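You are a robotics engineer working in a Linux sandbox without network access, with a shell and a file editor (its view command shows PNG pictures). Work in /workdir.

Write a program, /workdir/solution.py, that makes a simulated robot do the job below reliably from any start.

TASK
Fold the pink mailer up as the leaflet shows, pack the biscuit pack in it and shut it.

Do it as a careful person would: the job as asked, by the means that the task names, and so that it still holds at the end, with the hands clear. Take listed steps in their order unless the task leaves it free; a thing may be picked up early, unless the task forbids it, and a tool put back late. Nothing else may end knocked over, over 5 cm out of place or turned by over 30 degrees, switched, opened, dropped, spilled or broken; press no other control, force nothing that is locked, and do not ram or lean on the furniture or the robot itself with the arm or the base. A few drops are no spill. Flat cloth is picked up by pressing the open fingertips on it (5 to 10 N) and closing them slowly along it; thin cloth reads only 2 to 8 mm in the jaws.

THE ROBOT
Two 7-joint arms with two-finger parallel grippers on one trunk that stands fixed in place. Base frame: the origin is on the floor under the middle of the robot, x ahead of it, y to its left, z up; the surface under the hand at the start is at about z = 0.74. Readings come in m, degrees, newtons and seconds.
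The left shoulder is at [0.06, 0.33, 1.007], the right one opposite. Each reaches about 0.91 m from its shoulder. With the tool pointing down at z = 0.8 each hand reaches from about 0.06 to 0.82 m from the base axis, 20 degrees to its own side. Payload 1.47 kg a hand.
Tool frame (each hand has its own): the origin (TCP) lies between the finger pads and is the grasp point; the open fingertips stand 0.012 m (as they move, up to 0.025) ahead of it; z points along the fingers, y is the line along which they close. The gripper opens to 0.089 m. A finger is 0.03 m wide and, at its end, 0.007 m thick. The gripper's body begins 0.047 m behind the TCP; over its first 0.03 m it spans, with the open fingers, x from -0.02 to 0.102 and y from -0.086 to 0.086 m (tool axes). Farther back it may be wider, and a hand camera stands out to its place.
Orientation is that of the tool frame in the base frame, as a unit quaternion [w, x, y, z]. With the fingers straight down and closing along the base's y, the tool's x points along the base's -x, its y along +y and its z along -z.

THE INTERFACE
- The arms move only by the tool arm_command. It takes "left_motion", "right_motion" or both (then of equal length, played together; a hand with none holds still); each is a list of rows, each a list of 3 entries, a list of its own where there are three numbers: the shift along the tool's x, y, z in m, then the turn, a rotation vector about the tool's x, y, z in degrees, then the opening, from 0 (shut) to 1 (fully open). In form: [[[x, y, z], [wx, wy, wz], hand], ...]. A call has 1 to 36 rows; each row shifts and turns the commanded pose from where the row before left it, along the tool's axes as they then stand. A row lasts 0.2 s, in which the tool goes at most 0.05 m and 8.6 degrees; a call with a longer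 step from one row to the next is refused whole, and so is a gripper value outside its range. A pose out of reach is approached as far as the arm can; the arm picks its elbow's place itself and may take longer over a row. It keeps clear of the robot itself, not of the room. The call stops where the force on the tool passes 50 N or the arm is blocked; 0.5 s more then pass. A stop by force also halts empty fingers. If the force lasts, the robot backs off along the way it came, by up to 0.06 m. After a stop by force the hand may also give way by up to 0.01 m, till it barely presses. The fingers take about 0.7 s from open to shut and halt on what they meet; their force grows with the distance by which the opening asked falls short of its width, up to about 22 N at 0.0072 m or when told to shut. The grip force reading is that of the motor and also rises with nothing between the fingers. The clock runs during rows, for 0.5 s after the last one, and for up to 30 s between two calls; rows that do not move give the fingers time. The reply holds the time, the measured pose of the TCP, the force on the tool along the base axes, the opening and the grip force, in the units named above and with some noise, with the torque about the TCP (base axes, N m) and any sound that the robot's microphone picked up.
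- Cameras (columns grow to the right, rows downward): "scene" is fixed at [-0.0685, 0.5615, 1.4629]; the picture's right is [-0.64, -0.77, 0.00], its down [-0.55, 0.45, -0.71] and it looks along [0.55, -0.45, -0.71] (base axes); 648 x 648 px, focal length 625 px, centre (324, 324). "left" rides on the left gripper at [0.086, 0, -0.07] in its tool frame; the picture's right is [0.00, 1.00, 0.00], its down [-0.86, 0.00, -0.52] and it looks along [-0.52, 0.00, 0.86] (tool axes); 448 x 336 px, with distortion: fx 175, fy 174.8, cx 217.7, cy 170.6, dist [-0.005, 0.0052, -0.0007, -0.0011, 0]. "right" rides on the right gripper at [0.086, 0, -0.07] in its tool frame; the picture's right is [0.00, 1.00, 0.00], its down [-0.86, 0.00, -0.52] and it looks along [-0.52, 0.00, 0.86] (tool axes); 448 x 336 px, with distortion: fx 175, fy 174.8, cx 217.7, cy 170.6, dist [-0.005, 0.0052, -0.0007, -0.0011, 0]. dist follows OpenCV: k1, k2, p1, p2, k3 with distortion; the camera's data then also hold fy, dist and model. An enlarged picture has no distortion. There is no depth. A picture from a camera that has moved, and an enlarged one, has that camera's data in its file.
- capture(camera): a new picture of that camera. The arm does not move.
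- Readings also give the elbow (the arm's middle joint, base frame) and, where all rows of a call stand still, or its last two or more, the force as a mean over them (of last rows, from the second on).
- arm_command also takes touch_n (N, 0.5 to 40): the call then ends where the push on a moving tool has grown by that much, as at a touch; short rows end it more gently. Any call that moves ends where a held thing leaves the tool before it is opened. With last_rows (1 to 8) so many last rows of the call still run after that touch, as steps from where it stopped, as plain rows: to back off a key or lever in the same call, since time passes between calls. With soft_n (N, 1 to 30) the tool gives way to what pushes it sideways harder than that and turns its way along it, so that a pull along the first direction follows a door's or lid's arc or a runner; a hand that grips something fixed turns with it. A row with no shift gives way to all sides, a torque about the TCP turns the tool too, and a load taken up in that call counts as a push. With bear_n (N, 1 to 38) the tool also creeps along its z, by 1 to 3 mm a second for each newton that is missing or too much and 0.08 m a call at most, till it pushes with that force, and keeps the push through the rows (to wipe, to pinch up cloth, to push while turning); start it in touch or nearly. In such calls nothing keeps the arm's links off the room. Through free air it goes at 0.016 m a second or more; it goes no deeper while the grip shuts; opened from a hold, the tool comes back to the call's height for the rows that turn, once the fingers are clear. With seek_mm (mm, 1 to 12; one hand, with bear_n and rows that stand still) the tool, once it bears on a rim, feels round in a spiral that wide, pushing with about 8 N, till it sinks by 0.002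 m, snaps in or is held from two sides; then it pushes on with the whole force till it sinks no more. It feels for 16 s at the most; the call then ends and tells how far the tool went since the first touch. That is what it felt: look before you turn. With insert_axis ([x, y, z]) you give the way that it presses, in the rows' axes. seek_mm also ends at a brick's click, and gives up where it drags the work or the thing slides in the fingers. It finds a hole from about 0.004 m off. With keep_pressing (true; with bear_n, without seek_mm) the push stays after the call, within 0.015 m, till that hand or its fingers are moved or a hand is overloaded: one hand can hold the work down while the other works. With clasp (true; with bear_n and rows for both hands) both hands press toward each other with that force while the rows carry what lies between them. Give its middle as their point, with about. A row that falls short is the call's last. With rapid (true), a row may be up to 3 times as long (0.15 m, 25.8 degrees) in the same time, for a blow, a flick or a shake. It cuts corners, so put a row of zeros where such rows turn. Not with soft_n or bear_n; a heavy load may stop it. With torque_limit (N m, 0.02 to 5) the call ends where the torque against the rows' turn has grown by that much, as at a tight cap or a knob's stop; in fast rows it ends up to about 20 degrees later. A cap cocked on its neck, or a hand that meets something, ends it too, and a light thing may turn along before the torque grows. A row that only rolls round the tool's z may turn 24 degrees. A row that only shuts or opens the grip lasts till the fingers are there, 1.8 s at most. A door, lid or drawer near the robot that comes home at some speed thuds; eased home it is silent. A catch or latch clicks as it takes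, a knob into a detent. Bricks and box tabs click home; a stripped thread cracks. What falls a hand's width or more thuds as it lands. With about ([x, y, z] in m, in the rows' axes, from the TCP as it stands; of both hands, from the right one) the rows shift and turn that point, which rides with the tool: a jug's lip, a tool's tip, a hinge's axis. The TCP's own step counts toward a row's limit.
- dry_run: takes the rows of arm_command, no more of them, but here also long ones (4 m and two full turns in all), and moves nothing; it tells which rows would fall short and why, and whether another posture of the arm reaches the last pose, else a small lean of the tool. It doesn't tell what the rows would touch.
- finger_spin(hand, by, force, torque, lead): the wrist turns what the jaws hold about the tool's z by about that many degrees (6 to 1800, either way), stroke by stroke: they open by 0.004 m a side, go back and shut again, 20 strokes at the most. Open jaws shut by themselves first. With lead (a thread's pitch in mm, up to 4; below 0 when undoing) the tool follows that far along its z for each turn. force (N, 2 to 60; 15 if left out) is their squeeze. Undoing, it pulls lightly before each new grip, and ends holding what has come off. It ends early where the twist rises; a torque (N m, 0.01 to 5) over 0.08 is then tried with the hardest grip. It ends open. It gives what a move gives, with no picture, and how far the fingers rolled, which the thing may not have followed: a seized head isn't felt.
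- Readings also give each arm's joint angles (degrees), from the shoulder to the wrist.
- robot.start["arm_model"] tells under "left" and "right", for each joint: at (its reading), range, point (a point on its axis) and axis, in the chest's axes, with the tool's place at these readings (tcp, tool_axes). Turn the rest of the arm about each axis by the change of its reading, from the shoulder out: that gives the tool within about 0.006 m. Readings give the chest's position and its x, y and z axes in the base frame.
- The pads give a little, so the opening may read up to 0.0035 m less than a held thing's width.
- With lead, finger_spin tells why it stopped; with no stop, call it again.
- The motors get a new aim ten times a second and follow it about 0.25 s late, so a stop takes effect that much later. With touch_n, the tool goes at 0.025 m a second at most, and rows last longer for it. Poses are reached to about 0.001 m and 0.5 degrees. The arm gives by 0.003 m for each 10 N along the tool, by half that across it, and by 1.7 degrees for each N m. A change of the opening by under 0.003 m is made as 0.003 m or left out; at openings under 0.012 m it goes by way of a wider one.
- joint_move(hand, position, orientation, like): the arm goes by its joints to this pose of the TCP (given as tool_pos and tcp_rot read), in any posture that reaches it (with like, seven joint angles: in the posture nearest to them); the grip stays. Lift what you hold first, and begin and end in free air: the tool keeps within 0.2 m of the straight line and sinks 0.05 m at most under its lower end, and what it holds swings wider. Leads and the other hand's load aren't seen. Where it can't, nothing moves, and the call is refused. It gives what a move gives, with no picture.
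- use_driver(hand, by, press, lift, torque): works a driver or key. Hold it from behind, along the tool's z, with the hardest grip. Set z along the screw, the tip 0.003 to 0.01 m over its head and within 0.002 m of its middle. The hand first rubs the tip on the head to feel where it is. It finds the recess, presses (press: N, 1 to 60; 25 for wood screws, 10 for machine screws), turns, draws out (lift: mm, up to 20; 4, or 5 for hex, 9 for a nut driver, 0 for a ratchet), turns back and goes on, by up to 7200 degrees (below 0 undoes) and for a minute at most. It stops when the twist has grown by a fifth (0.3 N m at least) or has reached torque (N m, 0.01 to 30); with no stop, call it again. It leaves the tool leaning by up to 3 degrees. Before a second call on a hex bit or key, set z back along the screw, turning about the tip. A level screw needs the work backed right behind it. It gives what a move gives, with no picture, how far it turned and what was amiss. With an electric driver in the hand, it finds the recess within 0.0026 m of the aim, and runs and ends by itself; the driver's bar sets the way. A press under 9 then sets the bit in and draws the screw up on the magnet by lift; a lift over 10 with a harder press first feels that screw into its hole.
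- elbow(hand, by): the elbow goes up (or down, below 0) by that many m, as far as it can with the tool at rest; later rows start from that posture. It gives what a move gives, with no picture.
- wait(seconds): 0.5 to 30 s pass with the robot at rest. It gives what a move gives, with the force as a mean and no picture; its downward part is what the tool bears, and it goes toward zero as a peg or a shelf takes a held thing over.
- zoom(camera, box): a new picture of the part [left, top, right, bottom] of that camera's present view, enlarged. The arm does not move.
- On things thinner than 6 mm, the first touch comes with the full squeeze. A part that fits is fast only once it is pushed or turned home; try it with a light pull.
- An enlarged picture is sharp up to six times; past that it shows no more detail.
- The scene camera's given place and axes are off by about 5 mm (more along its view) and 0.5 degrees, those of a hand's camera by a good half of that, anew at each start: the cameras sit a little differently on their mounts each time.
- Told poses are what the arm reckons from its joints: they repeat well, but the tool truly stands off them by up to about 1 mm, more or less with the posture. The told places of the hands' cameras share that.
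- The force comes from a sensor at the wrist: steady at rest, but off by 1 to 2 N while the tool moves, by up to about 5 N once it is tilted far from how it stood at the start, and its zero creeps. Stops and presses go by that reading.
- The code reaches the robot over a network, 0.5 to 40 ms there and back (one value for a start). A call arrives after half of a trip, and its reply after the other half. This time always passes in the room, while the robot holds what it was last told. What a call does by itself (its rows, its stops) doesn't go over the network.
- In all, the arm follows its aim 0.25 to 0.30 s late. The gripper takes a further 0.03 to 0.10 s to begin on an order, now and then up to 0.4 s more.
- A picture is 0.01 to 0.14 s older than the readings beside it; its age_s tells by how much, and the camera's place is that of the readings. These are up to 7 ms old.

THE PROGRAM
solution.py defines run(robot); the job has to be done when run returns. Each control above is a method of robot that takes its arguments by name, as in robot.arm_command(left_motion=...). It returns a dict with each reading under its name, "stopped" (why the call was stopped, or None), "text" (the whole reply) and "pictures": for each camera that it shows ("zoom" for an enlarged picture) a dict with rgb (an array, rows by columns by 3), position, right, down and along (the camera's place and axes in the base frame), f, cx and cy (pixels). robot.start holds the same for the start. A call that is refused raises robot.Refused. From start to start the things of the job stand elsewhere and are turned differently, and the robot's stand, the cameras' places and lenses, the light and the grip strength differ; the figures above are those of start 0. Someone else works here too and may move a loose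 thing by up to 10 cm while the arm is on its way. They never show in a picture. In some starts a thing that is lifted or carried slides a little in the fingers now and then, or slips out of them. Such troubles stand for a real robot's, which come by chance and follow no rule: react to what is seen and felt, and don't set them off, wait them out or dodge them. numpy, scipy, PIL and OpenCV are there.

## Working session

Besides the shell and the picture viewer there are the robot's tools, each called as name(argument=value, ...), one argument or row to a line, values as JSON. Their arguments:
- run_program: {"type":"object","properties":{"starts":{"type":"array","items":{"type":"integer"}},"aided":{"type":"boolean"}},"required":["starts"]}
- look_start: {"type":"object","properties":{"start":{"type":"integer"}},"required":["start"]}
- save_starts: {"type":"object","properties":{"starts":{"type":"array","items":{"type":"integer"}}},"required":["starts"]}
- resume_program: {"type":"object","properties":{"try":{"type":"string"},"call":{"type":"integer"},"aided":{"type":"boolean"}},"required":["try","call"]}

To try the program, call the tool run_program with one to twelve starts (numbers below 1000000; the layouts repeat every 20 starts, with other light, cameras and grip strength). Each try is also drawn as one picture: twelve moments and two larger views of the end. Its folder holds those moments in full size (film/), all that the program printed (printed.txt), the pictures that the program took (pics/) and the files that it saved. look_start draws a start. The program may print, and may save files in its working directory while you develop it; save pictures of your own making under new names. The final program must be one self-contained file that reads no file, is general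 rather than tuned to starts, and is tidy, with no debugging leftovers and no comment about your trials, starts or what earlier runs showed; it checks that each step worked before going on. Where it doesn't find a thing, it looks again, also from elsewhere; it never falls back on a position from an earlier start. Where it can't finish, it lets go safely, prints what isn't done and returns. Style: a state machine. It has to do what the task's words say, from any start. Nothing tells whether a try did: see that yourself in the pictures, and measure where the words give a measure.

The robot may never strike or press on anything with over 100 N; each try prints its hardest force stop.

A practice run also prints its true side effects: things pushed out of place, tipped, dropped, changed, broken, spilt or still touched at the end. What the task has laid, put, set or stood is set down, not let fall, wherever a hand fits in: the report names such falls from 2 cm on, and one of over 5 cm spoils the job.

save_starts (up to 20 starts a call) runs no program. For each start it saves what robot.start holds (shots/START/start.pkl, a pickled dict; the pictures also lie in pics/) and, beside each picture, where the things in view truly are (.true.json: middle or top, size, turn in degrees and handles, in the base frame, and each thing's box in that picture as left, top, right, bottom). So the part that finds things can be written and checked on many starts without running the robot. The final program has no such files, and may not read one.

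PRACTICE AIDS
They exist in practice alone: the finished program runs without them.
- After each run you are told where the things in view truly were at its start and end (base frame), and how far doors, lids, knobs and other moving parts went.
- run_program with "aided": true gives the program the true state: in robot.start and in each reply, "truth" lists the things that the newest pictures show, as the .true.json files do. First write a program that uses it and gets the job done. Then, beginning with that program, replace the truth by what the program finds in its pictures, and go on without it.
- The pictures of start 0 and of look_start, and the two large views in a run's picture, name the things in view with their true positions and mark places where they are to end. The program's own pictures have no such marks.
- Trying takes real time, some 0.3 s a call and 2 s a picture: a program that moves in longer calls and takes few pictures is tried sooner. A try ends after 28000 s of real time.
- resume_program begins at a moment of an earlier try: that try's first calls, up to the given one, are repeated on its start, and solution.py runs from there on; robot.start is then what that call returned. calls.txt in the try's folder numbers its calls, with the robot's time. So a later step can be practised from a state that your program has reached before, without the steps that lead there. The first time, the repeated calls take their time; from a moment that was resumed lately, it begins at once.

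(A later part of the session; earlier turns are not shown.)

```bash
cd /workdir && ls && wc -l src/*.py && cat B && cat src/p4.py
```

```text
B
L
LL
__pycache__
card.py
clr.py
e.py
fake.py
geo.py
h1.py
h2.py
h3.py
leaflets.pkl
lib.py
lib0.py
model.pkl
mont.py
ov.py
pics
poses.pkl
pv.py
runs
shots
solution.py
src
src_051
src_053
src_058
src_067
start0
steps.py
t.py
t1.py
t2.py
t3.py
t4.py
t5.py
t6.py
v
vt.py
vtest.py
  125 src/dev.py
  166 src/p1.py
  424 src/p2.py
  160 src/p3.py
  724 src/p4.py
 1599 total
#!/bin/bash
# dev build; extra python lines as arguments
cd /workdir; cat src/p1.py src/p2.py src/p3.py src/p4.py src/dev.py > solution.py; for a in "$@"; do echo "$a" >> solution.py; done; python -m py_compile solution.py
# ---------------------------------------------------------------- the job

SEARCH_MIDDLE = (380, 130, 0)
WORK_PLACE = (390, 205, -26)
POSTS = [{'left': ((400, 470, 1000), 140), 'right': ((400, -150, 1020), 130)},
         {'left': ((330, 330, 1070), 150), 'right': ((340, -110, 1050), 185)},
         {'left': ((480, 430, 1050), 90), 'right': ((470, -40, 1060), 100)}]
Pin = namedtuple('Pin', 'hand spot aim force')
PINS = {'back wall': Pin('left', (72, -58), (-35, 40, 55), (4, 0, 25)),
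        'base': Pin('left', (16, -56), (-35, 40, 55), (5, 0, 27)),
        'left of base': Pin('left', (20, 64), (-25, 38, 65), (0, 0, 28)),
        'right side': Pin('right', (-8, -124), (90, 45, -90), (0, 0, 28))}
Hold = namedtuple('Hold', 'point aim opening width')
FRONT_HOLDS = {'left': Hold((-52.5, 50, 24), (90, 20, 90), 0.35, CARD),
               'right': Hold((-52.5, -72, 20), (90, 8, -90), 0.45, CARD)}
SIDE_HOLD = Hold((-27, -89.8, 24), (180,), 0.4, 9.5)
GRIP = -66
GIVE = np.array([0.9, 0.9, 0.45])
PACK_LENGTH, PACK_WIDTH = 130, 50
TRIES = 6


class Job:
    """The state machine. A state does one step, checks it and returns the state to go on with."""

    def __init__(self, robot):
        self.robot = robot
        self.arms = Arms(robot)
        self.eyes = Eyes(robot, self.arms)
        self.mailer = Mailer(*SEARCH_MIDDLE)
        self.loose = set()
        self.holding = {}
        self.level = self.work_place = None
        self.carried = False
        self.route = []
        self.tries = Counter()

    def run(self, state=('survey',), lost=True):
        while state:
            name = ' '.join(state).replace('_', ' ')
            self.tries[state] += 1
            if self.tries[state] > TRIES:
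                print(f'Not done: the step "{name}" and all after it, up to shutting the packed mailer.')
                break
            try:
                if lost:
                    self.find_mailer()
                    self.fetch_mailer()
                lost = False
                state = getattr(self, state[0])(*state[1:])
            except (Setback, self.robot.Refused) as trouble:
                print(f'Setback in "{name}": {trouble}')
                self.back_off()
                lost = True
        else:
            print('The mailer is folded, packed and shut.')
        self.back_off()

    # ---- places and holds

    def park(self, hand, post=POSTS[0]):
        point, camera = post[hand]
        self.arms.swing(hand, Step(np.array(point, float), tool_axes(camera), 0))

    def back_off(self):
        """Let go, draw both hands back along their fingers and take them well clear."""
        arms = self.arms
        for hand in sorted(SIDE, key=lambda hand: hand in self.holding):
            try:
                if arms.loaded and hand == 'right':
                    self.return_pack()
                self.let_go(hand)
                point, axes, opening, _ = arms.goal[hand]
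                if point[2] < TABLE + 230:
                    if arms.width(hand) > 1.5 and opening < 0.05:
                        arms.move(hand, Step(opening=min(1, (arms.width(hand) + 15) / SPAN), rows=3))
                    point = point - axes[:, 2] * 60
                    arms.move(hand, Step(point), Step(np.r_[point[:2], max(point[2], TABLE + 240)]), speed=120)
                self.park(hand)
            except (Setback, self.robot.Refused) as trouble:
                print(f'The {hand} hand could not get clear: {trouble}')

    def let_go(self, hand):
        if hand in self.holding:
            _, way_out = self.holding.pop(hand)
            self.arms.move(hand, *way_out, speed=80)

    def pin(self, name):
        """Pin the flat card to the table with the shut fingers, braced against the other hand's push."""
        m, arms = self.mailer, self.arms
        hand, spot, aim, force = PINS[name]
        if self.held(hand) == name:
            return
        axes, force = m.aim(*aim), m.axes @ force
        above = m.tip((*spot, 50), axes)
        away = above._replace(point=above.point - 90 * axes[:, 2])
        if hand in self.holding:
            arms.move(hand, *self.holding.pop(hand)[1][:2], speed=80)
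        else:
            arms.swing(hand, away, above)
        clear = m.tip((*spot, CARD + 2 + 14 * abs(axes[2, 0]) + 5 * abs(axes[2, 1])), axes)
        arms.move(hand, above, clear, STILL)
        self.holding[hand] = name, [Step(clear.point + Z, rows=3), above, away]
        zero, give = arms.force(hand), arms.give(hand)
        arms.move(hand, arms.shifted(hand, -2 * Z), arms.shifted(hand, -2 * Z - 0.9 * give * force[2], rows=4), STILL)
        for _ in range(8):
            lack = force - (arms.force(hand) - zero)
            if abs(lack[2]) < 3 and np.hypot(*lack[:2]) < 1.5:
                return
            change = -0.75 * give * lack[2] - 0.4 * lack * [1, 1, 0]
            arms.move(hand, arms.shifted(hand, np.clip(change, -6, 6), rows=3), STILL)
        raise Setback('the card is not pinned down')

    def pinch(self, hand, name, hold):
        """Take a standing wall between the fingers, unless they have it already."""
        m, arms = self.mailer, self.arms
        point, aim, opening, width = hold

        def has_it():
            return abs(arms.width(hand) - width) < 0.6 * width

        def at(back, opening, rows=1):
            step = m.tip(point, m.aim(*aim), opening, rows=rows)
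            return step._replace(point=step.point - back * step.axes[:, 2])

        if self.held(hand) == name and has_it():
            return
        self.let_go(hand)
        above = at(105, opening)
        arms.swing(hand, above._replace(point=above.point + m.axes @ [-35, 70 * SIDE[hand], 50]), at(0, opening))
        if not self.holding:
            arms.move(hand, above)
            self.look(SIDE)
        arms.move(hand, at(105, opening), at(0, opening), at(0, 0, 4), STILL)
        self.holding[hand] = name, self.way_out(hand, opening)
        if not has_it():
            raise Setback(f'the {name} is not between the fingers')

    def way_out(self, hand, opening):
        point, axes, *_ = self.arms.goal[hand]
        return [Step(point, axes, opening, 3), Step(point - axes[:, 2] * 50), Step(point - axes[:, 2] * 110)]

    def hold_front(self, hand):
        """Hold the front wall with one hand; the left one takes the box over from the right one."""
        if hand == 'left' and self.held('right') == 'front wall':
            self.clear_away('right')
        self.pinch(hand, 'front wall', FRONT_HOLDS[hand])
        if hand == 'left':
            self.clear_away('right')

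    def held(self, hand):
        return self.holding.get(hand, [None])[0]

    def clear_away(self, hand):
        if hand in self.holding:
            self.let_go(hand)
            self.arms.swing(hand, self.lookout(hand))

    def slide_mailer(self, hand):
        """Slide the mailer by its front wall to where both hands reach all round it."""
        m, hold = self.mailer, FRONT_HOLDS[hand]
        self.hold_front(hand)
        m.put(*self.work_place)
        self.arms.move(hand, m.tip(hold.point, m.aim(*hold.aim)), STILL, speed=100, spin=15)
        self.holding[hand] = 'front wall', self.way_out(hand, hold.opening)
        m.angles['front'] = 90
        self.inspect(OTHER[hand], 'back', 'lid')

    def stray(self):
        """How far the mailer is off the work place."""
        off = np.subtract([*self.mailer.origin[:2], self.mailer.heading], self.work_place)
        return np.linalg.norm(off * [1, 1, 3])

    def fetch_mailer(self):
        """Bring the open box back if it has been moved away from the work place."""
        if self.carried and self.stray() > 35 and self.mailer.angles['lid'] < 30:
            self.slide_mailer('left')
            self.back_off()

    # ---- looks

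    def lookout(self, hand):
        return self.mailer.tip((10, 160 * SIDE[hand], 215), tool_axes(144 - 10 * SIDE[hand]))

    def look(self, hands, *creases):
        """Measure the mailer anew. A crease whose panels are not seen gives an angle that passes no test."""
        self.loose.update(creases)
        return self.eyes.measure(self.mailer, hands, creases)

    def go(self, hand, step):
        if np.linalg.norm(self.arms.goal[hand].point - step.point) > 10:
            self.arms.swing(hand, step)

    def inspect(self, hand, *creases):
        """Look at the mailer from above the hand's own side of it."""
        self.go(hand, self.lookout(hand))
        return self.look([hand], *creases)

    def inspect_from_both_sides(self, *creases):
        for hand in SIDE:
            self.go(hand, self.lookout(hand))
        return self.look(SIDE, *creases)

    def inspect_front(self):
        """Look at the blank with both hands, the right one from above the front edge."""
        self.go('right', self.over_edge())
        return self.look(SIDE, 'front', 'back')

    def over_edge(self):
        return self.mailer.tip((-113, GRIP, 120), self.mailer.aim(90, 7, 180), 0.5, 180)

    def find_mailer(self):
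        """Search for the mailer from where the hands are, then from other posts, and see how it is folded."""
        for post in [None, *POSTS[1:]]:
            for hand in post or ():
                self.park(hand, post)
            if self.eyes.search(self.mailer, self.loose):
                if self.loose:
                    self.inspect_from_both_sides(*self.loose)
                if self.loose or post:
                    self.back_off()
                return
        raise Setback('the mailer is not in sight')

    def find_pack(self):
        """Search for the pack from beside the mailer, then from other posts."""
        self.go('right', self.lookout('right'))
        for post in [None, *POSTS]:
            if post:
                self.park('right', post)
            for camera in ('right', 'scene', 'left'):
                pack = self.eyes.find_pack(camera)
                if pack:
                    return pack
        raise Setback('the pack is not in sight')

    # ---- lifting an edge that lies flat

    def engage(self, edge, axes, force):
        """Set the front finger's pad against the blank's front edge; tells how far past it the hand aims."""
        m, arms = self.mailer, self.arms

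        def at(depth, height, rows=1):
            return m.tip(edge + [depth, 0, height], axes, 0.5, 180, rows=rows)

        if self.level is None:
            arms.move('right', at(12, 40), at(12, CARD + 3), STILL)
            zero = arms.force('right')
            for height in np.arange(-0.5, -5, -1):
                arms.move('right', at(12, CARD + height), STILL)
                felt = (arms.force('right') - zero)[2]
                if felt > 1.2:
                    break
            self.level = height + 0.5 * felt - 0.2
        depth, height = 0.8 * force, self.level
        arms.move('right', at(-5, 20 if arms.point('right')[2] > TABLE + 60 else 8), at(-5, height + 1.5), STILL)
        zero = arms.force('right')
        arms.move('right', at(-2, height + 0.3), at(0, height), at(depth, height, 6), STILL)
        for _ in range(4):
            felt = -(arms.force('right') - zero) @ m.axes[:, 0]
            if felt > 0.88 * force:
                return depth
            depth += min(3, 0.8 * (force - felt))
            arms.move('right', at(depth, height), STILL)
        raise Setback('the finger finds no hold on the front edge')

    def lift_edge(self, crease, push, pull, top, speed):
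        """Swing the front edge up about a crease by friction alone, and ease it down again."""
        m, arms = self.mailer, self.arms
        hinge = PANELS[crease].hinge[0]
        length = hinge + 105.2
        self.inspect_front()
        axes, start = self.over_edge().axes, m.angles[crease] * (m.angles[crease] > 3)
        sink = min(3, length * cos_sin(start)[1])

        def edge(angle):
            c, s = cos_sin(angle)
            return np.array([hinge - length * c, GRIP, length * s - sink])

        def at(angle, share=1.0, pull=pull):
            c, s = cos_sin(angle)
            load = pull * min(1, (angle - start) / 14) * np.array([s, 0, c]) + push * np.array([c, 0, -s])
            return m.tip(edge(angle) + self.level * Z + load * [share * depth / push, 0, GIVE[2]], axes, 0.5, 180)

        depth = self.engage(edge(start), axes, push + (hinge > 0))
        arms.move('right', *map(at, np.arange(start + 3, top + 1, 3)), STILL, speed=speed)
        arms.move('right', *(at(angle, 0.8, min(pull, 2)) for angle in range(top - 9, 19, -7)), speed=2 * speed)
        off = arms.goal['right'].point - 25 * m.axes[:, 0]
        arms.move('right', Step(off), self.over_edge())

    # ---- handling the pack

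    def make_way(self):
        """Take the left hand far enough aside for the right one to reach into the box."""
        self.let_go('left')
        self.go('left', self.mailer.tip((-10, 270, 220), self.mailer.aim(150)))

    def pack_corners(self, pack):
        corners = np.array([(1, 1, 0), (1, -1, 0), (-1, 1, 0), (-1, -1, 0)]) * [PACK_LENGTH / 2, PACK_WIDTH / 2, 0]
        return self.mailer.from_base(pack.centre + corners @ turn(Z, pack.along).T)

    def lies_right(self, pack):
        """Whether the pack lies in the middle of the box and leaves room for the wings and the tuck flap."""
        u, v, _ = self.pack_corners(pack).T
        return u.min() > -42 and u.max() < 35 and abs(v).max() < 79

    def move_pack(self, *steps, speed=150):
        self.route += steps
        self.arms.move('right', *steps, STILL, speed=speed)

    def pick_pack(self, pack):
        """Take the pack across its width, looking at it again on the way down."""
        arms = self.arms
        camera = (pack.along + 10) % 180 - 10
        boxed = np.all(abs(self.pack_corners(pack).mean(0)[:2]) < [50, 50])
        floor, wide = (TABLE + CARD, 0.7) if boxed else (TABLE, 0.95)

        def over(height, opening=wide, rows=1):
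            axes = tool_axes(camera + (pack.along - camera + 90) % 180 - 90)
            return Step(np.r_[pack.centre[:2], floor + height + finger_reach(0.56)], axes, opening, rows)

        arms.swing('right', over(110))
        for _ in range(2):
            pack = self.eyes.find_pack('right', floor, pack.centre)
            if not pack:
                raise Setback('the pack is no longer where it was')
            arms.move('right', over(60), STILL)
< truncated lines 380-501 >
...or row in (
            (22, 26, 10), (32, 24, 14), (42, 21, 18), (52, 18, 20), (62, 15, 20))), *(on_face(*row) for row in (
                (72, 186, 22), (84, 184, 30), (96, 175, 38), (106, 130, 40), (114, 80, 40), (122, 42, 38),
                (134, 42, 32))), speed=120)
        arms.move('left', on_face(146, 42, 30), on_face(154, 42, 30), on_face(162, 42, 30), STILL, speed=30)
        arms.wait(8)
        arms.move('left', *(on_face(angle, 42, lean) for angle, lean in (
            (145, 30), (130, 34), (115, 38), (100, 42), (85, 45))), m.tip((110, v, 50), m.aim(90, 45, 0)), speed=60)
        arms.move('left', m.tip((150, v, 90), m.aim(90, 25, 0)), beside)
        arms.swing('left', m.tip((30, 190, 215), m.aim(130)))
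        m.angles.update({'back': 86, 'left back ear': -15, 'right back ear': -15})
        return ('carry',) if self.look(SIDE, 'front', 'back', 'lid')['back'] > 78 else ('fold_back',)

    def carry(self):
        """Bring the mailer to the work place, which is also well away from the table's edge."""
        self.park('left')
        self.clear_away('right')
        self.slide_mailer('right')
        self.carried = self.stray() < 20
        return ('fold_ear', 'left', 'back') if self.carried else ('carry',)

    def fold_ear(self, hand, wall):
        """Sweep an ear nearly flat against its wall, from where it springs back to square."""
        m, arms, s = self.mailer, self.arms, SIDE[hand]
        self.hold_front(OTHER[hand])
        ear = f'{hand} {wall} ear'
        self.inspect(hand, wall, 'lid', ear)
        attempt = self.tries['fold_ear', hand, wall]
        if wall == 'back':
            axes, u, top, way_in = m.aim(180, 48, 112 * s), 66.5, 167, np.array([9 + 3 * attempt, 25 * s, 40])
        else:
            axes, u, top, way_in = m.aim(180, 30 * (s > 0), 90 * s), -65.5, 163, np.array([3 - 3 * attempt, 0, 40])

        def at(angle, shift=(0, 0, 0)):
            step = m.touch(ear, u, s * (126 + 0.16 * max(0, 30 - angle)), axes, {**m.angles, ear: angle})
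            return step._replace(point=step.point + m.axes @ shift)

        arms.swing(hand, at(-28, way_in + [0, 45 * s, 150]), at(-28))
        arms.move(hand, at(-28, way_in), at(-28, way_in * X))
        arms.move(hand, *map(at, (0, 25, 50, 75, 100, 120, 140, top)), STILL, speed=80)
        arms.wait(3 * attempt)
        arms.move(hand, *map(at, (140, 110, 80, 60)), at(60, (0, 40 * s, 70)), speed=100)
        m.angles[ear] = 92
        if not self.inspect(hand, wall, 'lid', ear)[ear] > 84:
            return 'fold_ear', hand, wall
        if wall == 'back':
            return 'fold_ear', hand, 'front'
        return ('fold_ear', 'right', 'back') if hand == 'left' else ('square_back',)

    def square_back(self):
        """Bring the back wall upright, so that its ears lie low enough for the sides to roll over them."""
        m, arms = self.mailer, self.arms
        self.hold_front('left')
        if not self.inspect('right', 'back', 'lid')['back'] > 85:
            axes = m.aim(180)
            arms.move('right', *(m.tip(point, axes) for point in ((40, -130, 235), (140, -55, 235), (140, -55, 172))))
            arms.move('right', m.tip((56 - 6 * self.tries[('square_back',)], -55, 172), axes), STILL,
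                      m.tip((100, -55, 172), axes), speed=80)
            arms.move('right', m.tip((100, -55, 235), axes), self.lookout('right'))
            if not self.look(['right'], 'back', 'lid')['back'] > 82:
                return ('square_back',)
        return 'raise_side', 'right'

    def hold_for_side(self, hand):
        if hand == 'right':
            self.hold_front('left')
        else:
            self.pinch('right', 'right wall', SIDE_HOLD)
            self.clear_away('left')

    def side_stands(self, hand):
        return self.inspect(hand, *side_angles(hand, 0, 0, 0))[f'{hand} outer'] > 35

    def raise_side(self, hand):
        """Take a side up by its edge with the outer finger's pad; it curls as it rises."""
        m, arms, s, holder = self.mailer, self.arms, SIDE[hand], OTHER[hand]
        self.hold_for_side(hand)
        arms.clicks = 0
        if self.side_stands(hand):
            return 'roll_side', hand
        axes, held = m.aim(180, 7, 90 * s), arms.goal[holder]

        def at_edge(depth, height=1.5, rows=1):
            return m.tip((-27, s * (205.8 - depth), height), axes, 1, 90 * s, rows=rows)

        def at(outer, top, inner, below, opening):
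            over = outer + top + inner > 83
            point, _ = folded(f'{hand} inner', (-27, s * (205.8 - below * over), 0), side_angles(hand, outer, top, inner))
            return m.tip(point - Z * below * (not over) - s * depth * Y, axes, opening, 90 * s)

        arms.move(hand, at_edge(-12, 80))
        arms.move_both({hand: [at_edge(-8), STILL], holder: [Step(held.point + 7 * Z)]})
        zero = arms.force(hand)
        for depth in np.arange(-1, 8, 1.5):
            arms.move(hand, at_edge(depth, rows=2), STILL)
            felt = s * (arms.force(hand) - zero) @ m.axes[:, 1]
            if felt > 1.5:
                break
        depth += 0.55 * (4 - felt)
        path = [at(*row) for row in (
            (1, 3, 3, 4, 1), (3, 7, 7, 4, 1), (6, 12, 11, 4, 1), (12, 17, 14, 4, 1), (20, 21, 14, 5, 1),
            (30, 23, 14, 7, 0.8), (40, 24, 14, 10, 0.6), (52, 25, 14, 13, 0.4), (65, 26, 14, 14, 0.3),
            (78, 30, 14, 13, 0.25), (91, 38, 14, 12, 0.2), (91, 48, 14, 10, 0.17))]
        arms.move_both({hand: [at_edge(depth), path[0]._replace(rows=3), STILL], holder: [held._replace(rows=4)]})
        arms.move(hand, *path[1:], STILL, speed=60)
        arms.move(hand, *path[10:6:-1], m.tip((-27, 175 * s, 85), axes, 0.3, 90 * s),
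                  m.tip((-27, 175 * s, 125), axes, 0.3, 90 * s), speed=100)
        m.angles.update(side_angles(hand, 48, 22, 4))
        return 'roll_side' if self.side_stands(hand) else 'raise_side', hand

    def roll_side(self, hand):
        """Roll a side over the ears till both of its tabs have clicked into their slots."""
        m, arms = self.mailer, self.arms
        self.hold_for_side(hand)
        if arms.clicks < 2:
            self.roll_and_press(hand)
        if arms.clicks < 2:
            return 'roll_side' if self.side_stands(hand) else 'raise_side', hand
        m.angles.update(side_angles(hand, 90, 82, 98), back=89)
        self.loose -= {*side_angles(hand, 0, 0, 0), f'{hand} front ear', f'{hand} back ear'}
        if not self.inspect(hand, 'lid', f'{hand} outer')[f'{hand} outer'] > 84:
            return 'raise_side', hand
        return ('raise_side', 'left') if hand == 'right' else ('fold_wing', 'left')

    def roll_and_press(self, hand):
        """Roll a side in with the inner finger, then pinch it and push its tabs home."""
        m, arms, s = self.mailer, self.arms, SIDE[hand]
        axes = m.aim(180)

        def at(outer, top, inner, radius):
            point, normal = folded(f'{hand} inner', (-27, s * (153.1 + radius), 0), side_angles(hand, outer, top, inner))
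            level = s * normal[1]
            point = point + normal * (max(3.25 * abs(level), 10.25 * level - 12 * normal[2]) - 1.5)
            gap = 62 if top + inner <= 95 else max(0, 91.45 - s * point[1])
            return m.tip(point, axes, gap / SPAN, -90 * s, 3.25)

        def on_wall(height, opening=0, rows=4):
            return m.tip((-27, 89.8 * s, height), axes, opening, rows=rows)

        arms.move(hand, *(m.tip((-27, 178 * s, height), axes, 0.7, -90 * s, 3.25) for height in (150, 68)))
        arms.move(hand, *(at(*row) for row in (
            (62, 28, 5, 24), (78, 30, 5, 24), (92, 35, 10, 26), (92, 55, 15, 30), (92, 75, 15, 35), (92, 90, 15, 39),
            (91, 90, 35, 41), (91, 90, 50, 42))), speed=60)
        arms.move(hand, *(at(*row)._replace(rows=3) for row in ((91, 90, 62, 42), (91, 90, 72, 38), (91, 90, 81, 35))),
                  STILL, on_wall(24), STILL, speed=60)
        for _ in range(3):
            if arms.width(hand) > 10.5:
                arms.move(hand, Step(opening=0.22, rows=3), on_wall(15, 0.22, 2), on_wall(15), on_wall(21), STILL)
        arms.move(hand, arms.shifted(hand, -2 * Z - 10 * arms.give(hand), rows=3), STILL,
                  Step(opening=0.3, rows=5), on_wall(75, 0.3), m.tip((0, 90 * s, 75), axes, rows=3))
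        arms.move(hand, m.tip((0, 90 * s, 59), axes), STILL, speed=60)
        for _ in range(4):
            clicked = arms.clicks >= 2
            arms.move(hand, arms.shifted(hand, -5 * arms.give(hand), rows=2), STILL)
            if clicked:
                break
        arms.move(hand, m.tip((0, 90 * s, 75), axes), m.tip((-10, 130 * s, 150), axes))

    def fold_wing(self, hand):
        """Sweep a wing round with the front finger and squeeze it to the lid, which the rear finger backs."""
        m, arms, s = self.mailer, self.arms, SIDE[hand]
        self.hold_for_side(hand)
        wing = f'{hand} wing'
        self.inspect(hand, 'lid', wing)
        axes = m.aim(-90 * s, 60, 90 * s)

        def at(angle, lid):
            point, normal = folded(wing, (153.6, 116 * s, 0), {'back': 90, 'lid': lid, wing: angle})
            point = point - 15 * m.axes.T @ axes[:, 0] + 3.25 * abs(normal[0]) * normal
            return m.tip(point, axes, (60 if angle < 100 else 51.25 - point[0]) / SPAN, 180, 3.25)

        path = [at(*row) for row in ((-12, 0), (15, 8), (35, 9), (55, 7), (75, 3), (95, 0), (115, 0), (132, 0),
                                     (148, 0), (165, 0))]
        clear = path[0]._replace(point=path[0].point + m.axes @ [10 - 30 * s, 55 * s, 115])
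        arms.swing(hand, clear)
        arms.move(hand, Step(path[0].point + m.axes @ [4, 15 * s, 45]), path[0])
        arms.move(hand, *path[1:], STILL, speed=60)
        arms.wait(4 * self.tries['fold_wing', hand])
        arms.move(hand, *path[8:3:-1], Step(path[4].point + m.axes @ [0, 50 * s, 30]), speed=80)
        arms.move(hand, clear._replace(opening=0))
        m.angles[wing] = 93
        if not self.inspect(hand, 'lid', wing)[wing] > 89:
            return 'fold_wing', hand
        return ('fold_wing', 'right') if hand == 'left' else ('fold_tuck',)

    def fold_tuck(self):
        """Pinch the tuck flap and crease it, laying the lid back so that the pack can go in."""
        m, arms = self.mailer, self.arms
        self.hold_front('left')
        self.inspect('right', 'lid', 'tuck')

        def at(lid, tuck, opening=0, radius=18):
            point, _ = folded('tuck', (207.2 + radius, -25, CARD / 2), {'back': 90, 'lid': lid, 'tuck': tuck})
            return m.tip(point, m.axes @ turn(-Y, lid + tuck) @ tool_axes(90, 15, -90), opening)

        lid, tuck = m.angles['lid'], m.angles['tuck']
        arms.move('right', at(lid, tuck, 0.4, 85), at(lid, tuck, 0.4), at(lid, tuck)._replace(rows=4))
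        arms.move('right', *(at(min(lid, back), max(tuck, bent)) for back, bent in (
            (-15, 18), (-30, 40), (-42, 62), (-50, 82), (-54, 100))), STILL, speed=60)
        arms.wait(3)
        arms.move('right', at(-40, 78), at(-24, 55), at(-24, 55, 0.4)._replace(rows=3), at(-24, 55, 0.4, 85), speed=80)
        m.angles.update(lid=-24, tuck=55)
        angles = self.inspect('right', 'lid', 'tuck')
        return ('pack',) if angles['lid'] < -13 and angles['tuck'] > 22 else ('fold_tuck',)

    def pack(self):
        """Bring the pack into the box."""
        self.make_way()
        self.place_pack(self.pick_pack(self.find_pack()))
        return ('check_pack',)

    def check_pack(self):
        """See that the pack lies flat where it was set down."""
        self.inspect_from_both_sides('lid', 'tuck')
        packs = [self.eyes.find_pack(hand, TABLE + CARD, self.mailer.origin) for hand in SIDE]
        packs = [pack for pack in packs if pack]
        return ('shut',) if packs and all(map(self.lies_right, packs)) else ('pack',)

    def shut(self):
        """Turn the lid down with the rear finger while the front one steers the tuck flap into the box."""
        m, arms = self.mailer, self.arms
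        self.inspect_from_both_sides('lid', 'tuck')
        start = m.angles['lid'], m.angles['tuck']

        def at(lid, tuck, press=1.0):
            point, normal = folded('tuck', (207.2 + 28, 0, 0), {'back': 90, 'lid': lid, 'tuck': tuck})
            lean = np.clip((lid - 10) / 3, -10, 12)
            gap = 29 / cos_sin(lid - lean)[0] - 2
            behind = 6.5 * np.clip((100 - lid - tuck) / 20, 0, 1)
            point = point - press * (4 * GIVE * normal + np.clip((lid - 35) / 4.5, 0, 7) * Z)
            return m.tip(point, m.aim(90, lean, 180), gap / SPAN, 180, behind)

        def on_lid(lid, radius, lean):
            point, _ = folded('lid', (105.6 + radius, 0, 0), {'back': 90, 'lid': lid})
            return m.tip(point - 4 * Z, m.aim(90, lean, 180), 0.8, 0, rows=3)

        rows = [np.maximum(start, row) for row in ((-18, 64), (-8, 72), (5, 80), (20, 89), (30, 96), (40, 102),
                                                   (50, 109), (58, 114), (65, 115), (70, 111))]
        touch = at(*start, -0.5)
        arms.swing('left', touch._replace(point=touch.point + m.axes @ [0, 60, 70]))
        arms.move('left', Step(touch.point + m.axes @ [8, 0, 30]), touch)
        arms.move('left', *(at(*row, 0.6) for row in rows if row[0] <= 20), STILL, speed=50)
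        stop = m.touch('back', 82.5, 0, m.aim(0, 35, -30), {'back': 90})
        away = Step(stop.point + m.axes @ [40, -20, 30]), Step(stop.point + m.axes @ [60, -100, 50])
        arms.move('right', arms.shifted('right', m.axes @ [0, -90, 0]))
        arms.swing('right', stop._replace(point=stop.point + m.axes @ [60, -200, 130]), stop)
        arms.move('right', *away[::-1], Step(stop.point + m.axes @ [15, 0, 0]))
        arms.move('right', Step(stop.point - 3 * m.axes[:, 0]), speed=50)
        arms.move('left', *(at(*row) for row in rows if row[0] > 20), STILL,
                  on_lid(73, 48, 8), on_lid(82, 52, 5), on_lid(93, 54, 5), STILL, speed=50)
        arms.move('right', *away)
        arms.move('left', arms.shifted('left', 60 * Z), self.lookout('left'))
        return self.after_shutting()

    def press_lid(self):
        """Press home a lid whose flap is already in the box."""
        m, arms = self.mailer, self.arms
        axes = m.aim(160)
        arms.move('left', m.tip((-20, 0, 215), axes), m.tip((-20, 0, 110), axes))
        arms.move('left', m.tip((-20, 0, 52), axes), STILL, speed=50)
        arms.wait(5)
        arms.move('left', m.tip((-20, 0, 110), axes), self.lookout('left'))
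        return self.after_shutting()

    def after_shutting(self):
        """Only a lid whose flap sticks in the box stays down; any other springs half open."""
        m = self.mailer
        self.arms.wait(2)
        m.angles.update(lid=90, tuck=90)
        if self.inspect_from_both_sides('lid', 'tuck')['lid'] > 88:
            return None
        return ('press_lid',) if m.angles['lid'] > 66 else ('shut',)


def run(robot):
    Job(robot).run()
```

```bash
cd /workdir && sed -n 305,440p src/p4.py
```

```text
        return u.min() > -42 and u.max() < 35 and abs(v).max() < 79

    def move_pack(self, *steps, speed=150):
        self.route += steps
        self.arms.move('right', *steps, STILL, speed=speed)

    def pick_pack(self, pack):
        """Take the pack across its width, looking at it again on the way down."""
        arms = self.arms
        camera = (pack.along + 10) % 180 - 10
        boxed = np.all(abs(self.pack_corners(pack).mean(0)[:2]) < [50, 50])
        floor, wide = (TABLE + CARD, 0.7) if boxed else (TABLE, 0.95)

        def over(height, opening=wide, rows=1):
            axes = tool_axes(camera + (pack.along - camera + 90) % 180 - 90)
            return Step(np.r_[pack.centre[:2], floor + height + finger_reach(0.56)], axes, opening, rows)

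        arms.swing('right', over(110))
        for _ in range(2):
            pack = self.eyes.find_pack('right', floor, pack.centre)
            if not pack:
                raise Setback('the pack is no longer where it was')
            arms.move('right', over(60), STILL)
        if arms.feel('right', over(8), 25):
            raise Setback('a finger has met something beside the pack')
        arms.move('right', over(8, 0, 4), STILL)
        if abs(arms.width('right') - PACK_WIDTH) > 7:
            raise Setback('the pack is not between the fingers')
        self.route, arms.loaded = [arms.goal['right']], True
        self.move_pack(over(78 if boxed else 26, 0), speed=100)
        return boxed

    def place_pack(self, boxed):
        """Carry the pack low to the box, over its wall, and set it down on the base."""
        m, arms = self.mailer, self.arms

        def at(u, v, height, opening=0, rows=1):
            return m.tip((u, v, height), m.aim(90), 0.56)._replace(opening=opening, rows=rows)

        if not boxed:
            self.move_pack(at(70, -245, 28))
            self.inspect('left', 'lid', 'tuck')
            self.make_way()
            self.move_pack(at(20, -200, 80), at(-30, -125, 80), at(-30, -60, 80))
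        self.move_pack(at(-22, 0, 80))
        pack = self.eyes.find_pack('right', TABLE + 72, arms.point('right'))
        if abs(arms.width('right') - PACK_WIDTH) > 7:
            raise Setback('the pack has slipped')
        v = -np.clip(m.from_base(pack.centre)[1], -30, 30) if pack else 0
        self.move_pack(at(-8, v, 70), speed=80)
        arms.feel('right', at(-4, v, 9.5), 15)
        if arms.point('right')[2] > at(-4, v, 35).point[2]:
            raise Setback('the pack does not go into the box')
        arms.loaded = False
        arms.move('right', Step(opening=0.68, rows=4), STILL, at(-4, v, 55, 0.68), at(-30, v, 90, 0.68),
                  at(-40, -150, 150, 0.68))

    def return_pack(self):
        """Take a pack that is still in the hand back the way it came, and set it down."""
        arms = self.arms
        arms.loaded = False
        if arms.width('right') > PACK_WIDTH / 2:
            reached = np.argmin([np.linalg.norm(step.point - arms.point('right')) for step in self.route])
            arms.move('right', *self.route[reached:0:-1], speed=100)
            arms.feel('right', self.route[0], 15)
            arms.move('right', Step(opening=0.7, rows=4), STILL)

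    # ---- states

    def survey(self):
        """Learn from several views of the flat blank how the cameras really sit."""
        m, arms = self.mailer, self.arms
        self.park('left')
        views = []
        for hand, s in (('right', -1), ('left', 1)):
            for point, aim in (((90, 50 * s, 215), (130 - 20 * s, 0, 0)), ((40, 30 * s, 210), (10, 10, 190 - 50 * s))):
                arms.swing(hand, m.tip(point, m.aim(*aim)))
                views.append(self.eyes.view(hand, m.corners()))
            if hand == 'right':
                self.park(hand)
                views.append(self.eyes.view('scene', m.corners()))
        self.eyes.calibrate(m, views)
        x, y, heading = WORK_PLACE
        self.work_place = max(x, m.origin[0] + 50), y, heading
        return ('crease_back',)

    def crease_back(self):
        """Turn the front of the blank up like a page, so that the lid end will stand off the table."""
        if self.mailer.angles['back'] < 13:
            self.pin('back wall')
            self.lift_edge('back', 7 + min(3, self.tries[('crease_back',)]), 1.6, 54, 60)
        self.pin('base')
        return ('crease_front',) if self.inspect_front()['back'] >= 13 else ('crease_back',)

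    def crease_front(self):
        """Lift the front wall far enough for a finger to get under it."""
        if self.mailer.angles['front'] < 11:
            self.pin('base')
            self.lift_edge('front', 12 + min(3, self.tries[('crease_front',)]), 4.7, 45, 30)
        self.pin('left of base')
        return ('fold_front',) if self.inspect_front()['front'] >= 11 else ('crease_front',)

    def fold_front(self):
        """Fold the front wall well past upright and keep it there, so that it springs back to upright."""
        m, arms = self.mailer, self.arms
        self.pin('left of base')
        self.go('right', self.over_edge())
        axes = m.aim(90, 5, 180)

        def at(angle):
            point, normal = folded('front', (-105.2 + 13 * (angle >= 85), GRIP, 0), {'front': angle})
            point = point - 13 * Z * (angle < 85) - 4 * GIVE * normal
            return m.tip(np.maximum(point, [-np.inf, -np.inf, 2]), axes, 0.5, 180)

        arms.move('right', *(m.tip((-115, GRIP, height), axes, 0.5, 180) for height in (60, 3)))
        arms.move('right', *map(at, (15, 22, 30, 40, 50, 60, 75, 90, 105, 120, 135, 145, 155)), STILL, speed=60)
        arms.wait(8)
        arms.move('right', *map(at, (140, 120, 100, 80, 60)), speed=60)
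        arms.move('right', m.tip((-80, GRIP, 90), axes, 0.5, 180), m.tip((-100, GRIP, 150), axes, 0.5, 180))
        m.angles.update({'front': 86, 'left front ear': -10, 'right front ear': -10})
        return ('fold_back',) if self.look(SIDE, 'front', 'back')['front'] > 78 else ('fold_front',)

    def fold_back(self):
        """Get under the raised lid end, push it over and fold the back wall well past upright."""
        m, arms, v = self.mailer, self.arms, -35
        self.pin('right side')
        self.let_go('left')

        def under_edge(angle, depth, lean):
            edge, _ = folded('back', (253, v, 0), {'back': angle})
            c, s = cos_sin(lean)
            return m.tip(edge + 13.5 * np.array([c, 0, -s]) - depth * np.array([s, 0, c]), m.aim(90, lean, 0))

        def on_face(angle, radius, lean):
            return m.touch('back', 52.5 + radius, v, m.aim(90, lean, 0), {'back': angle})
```

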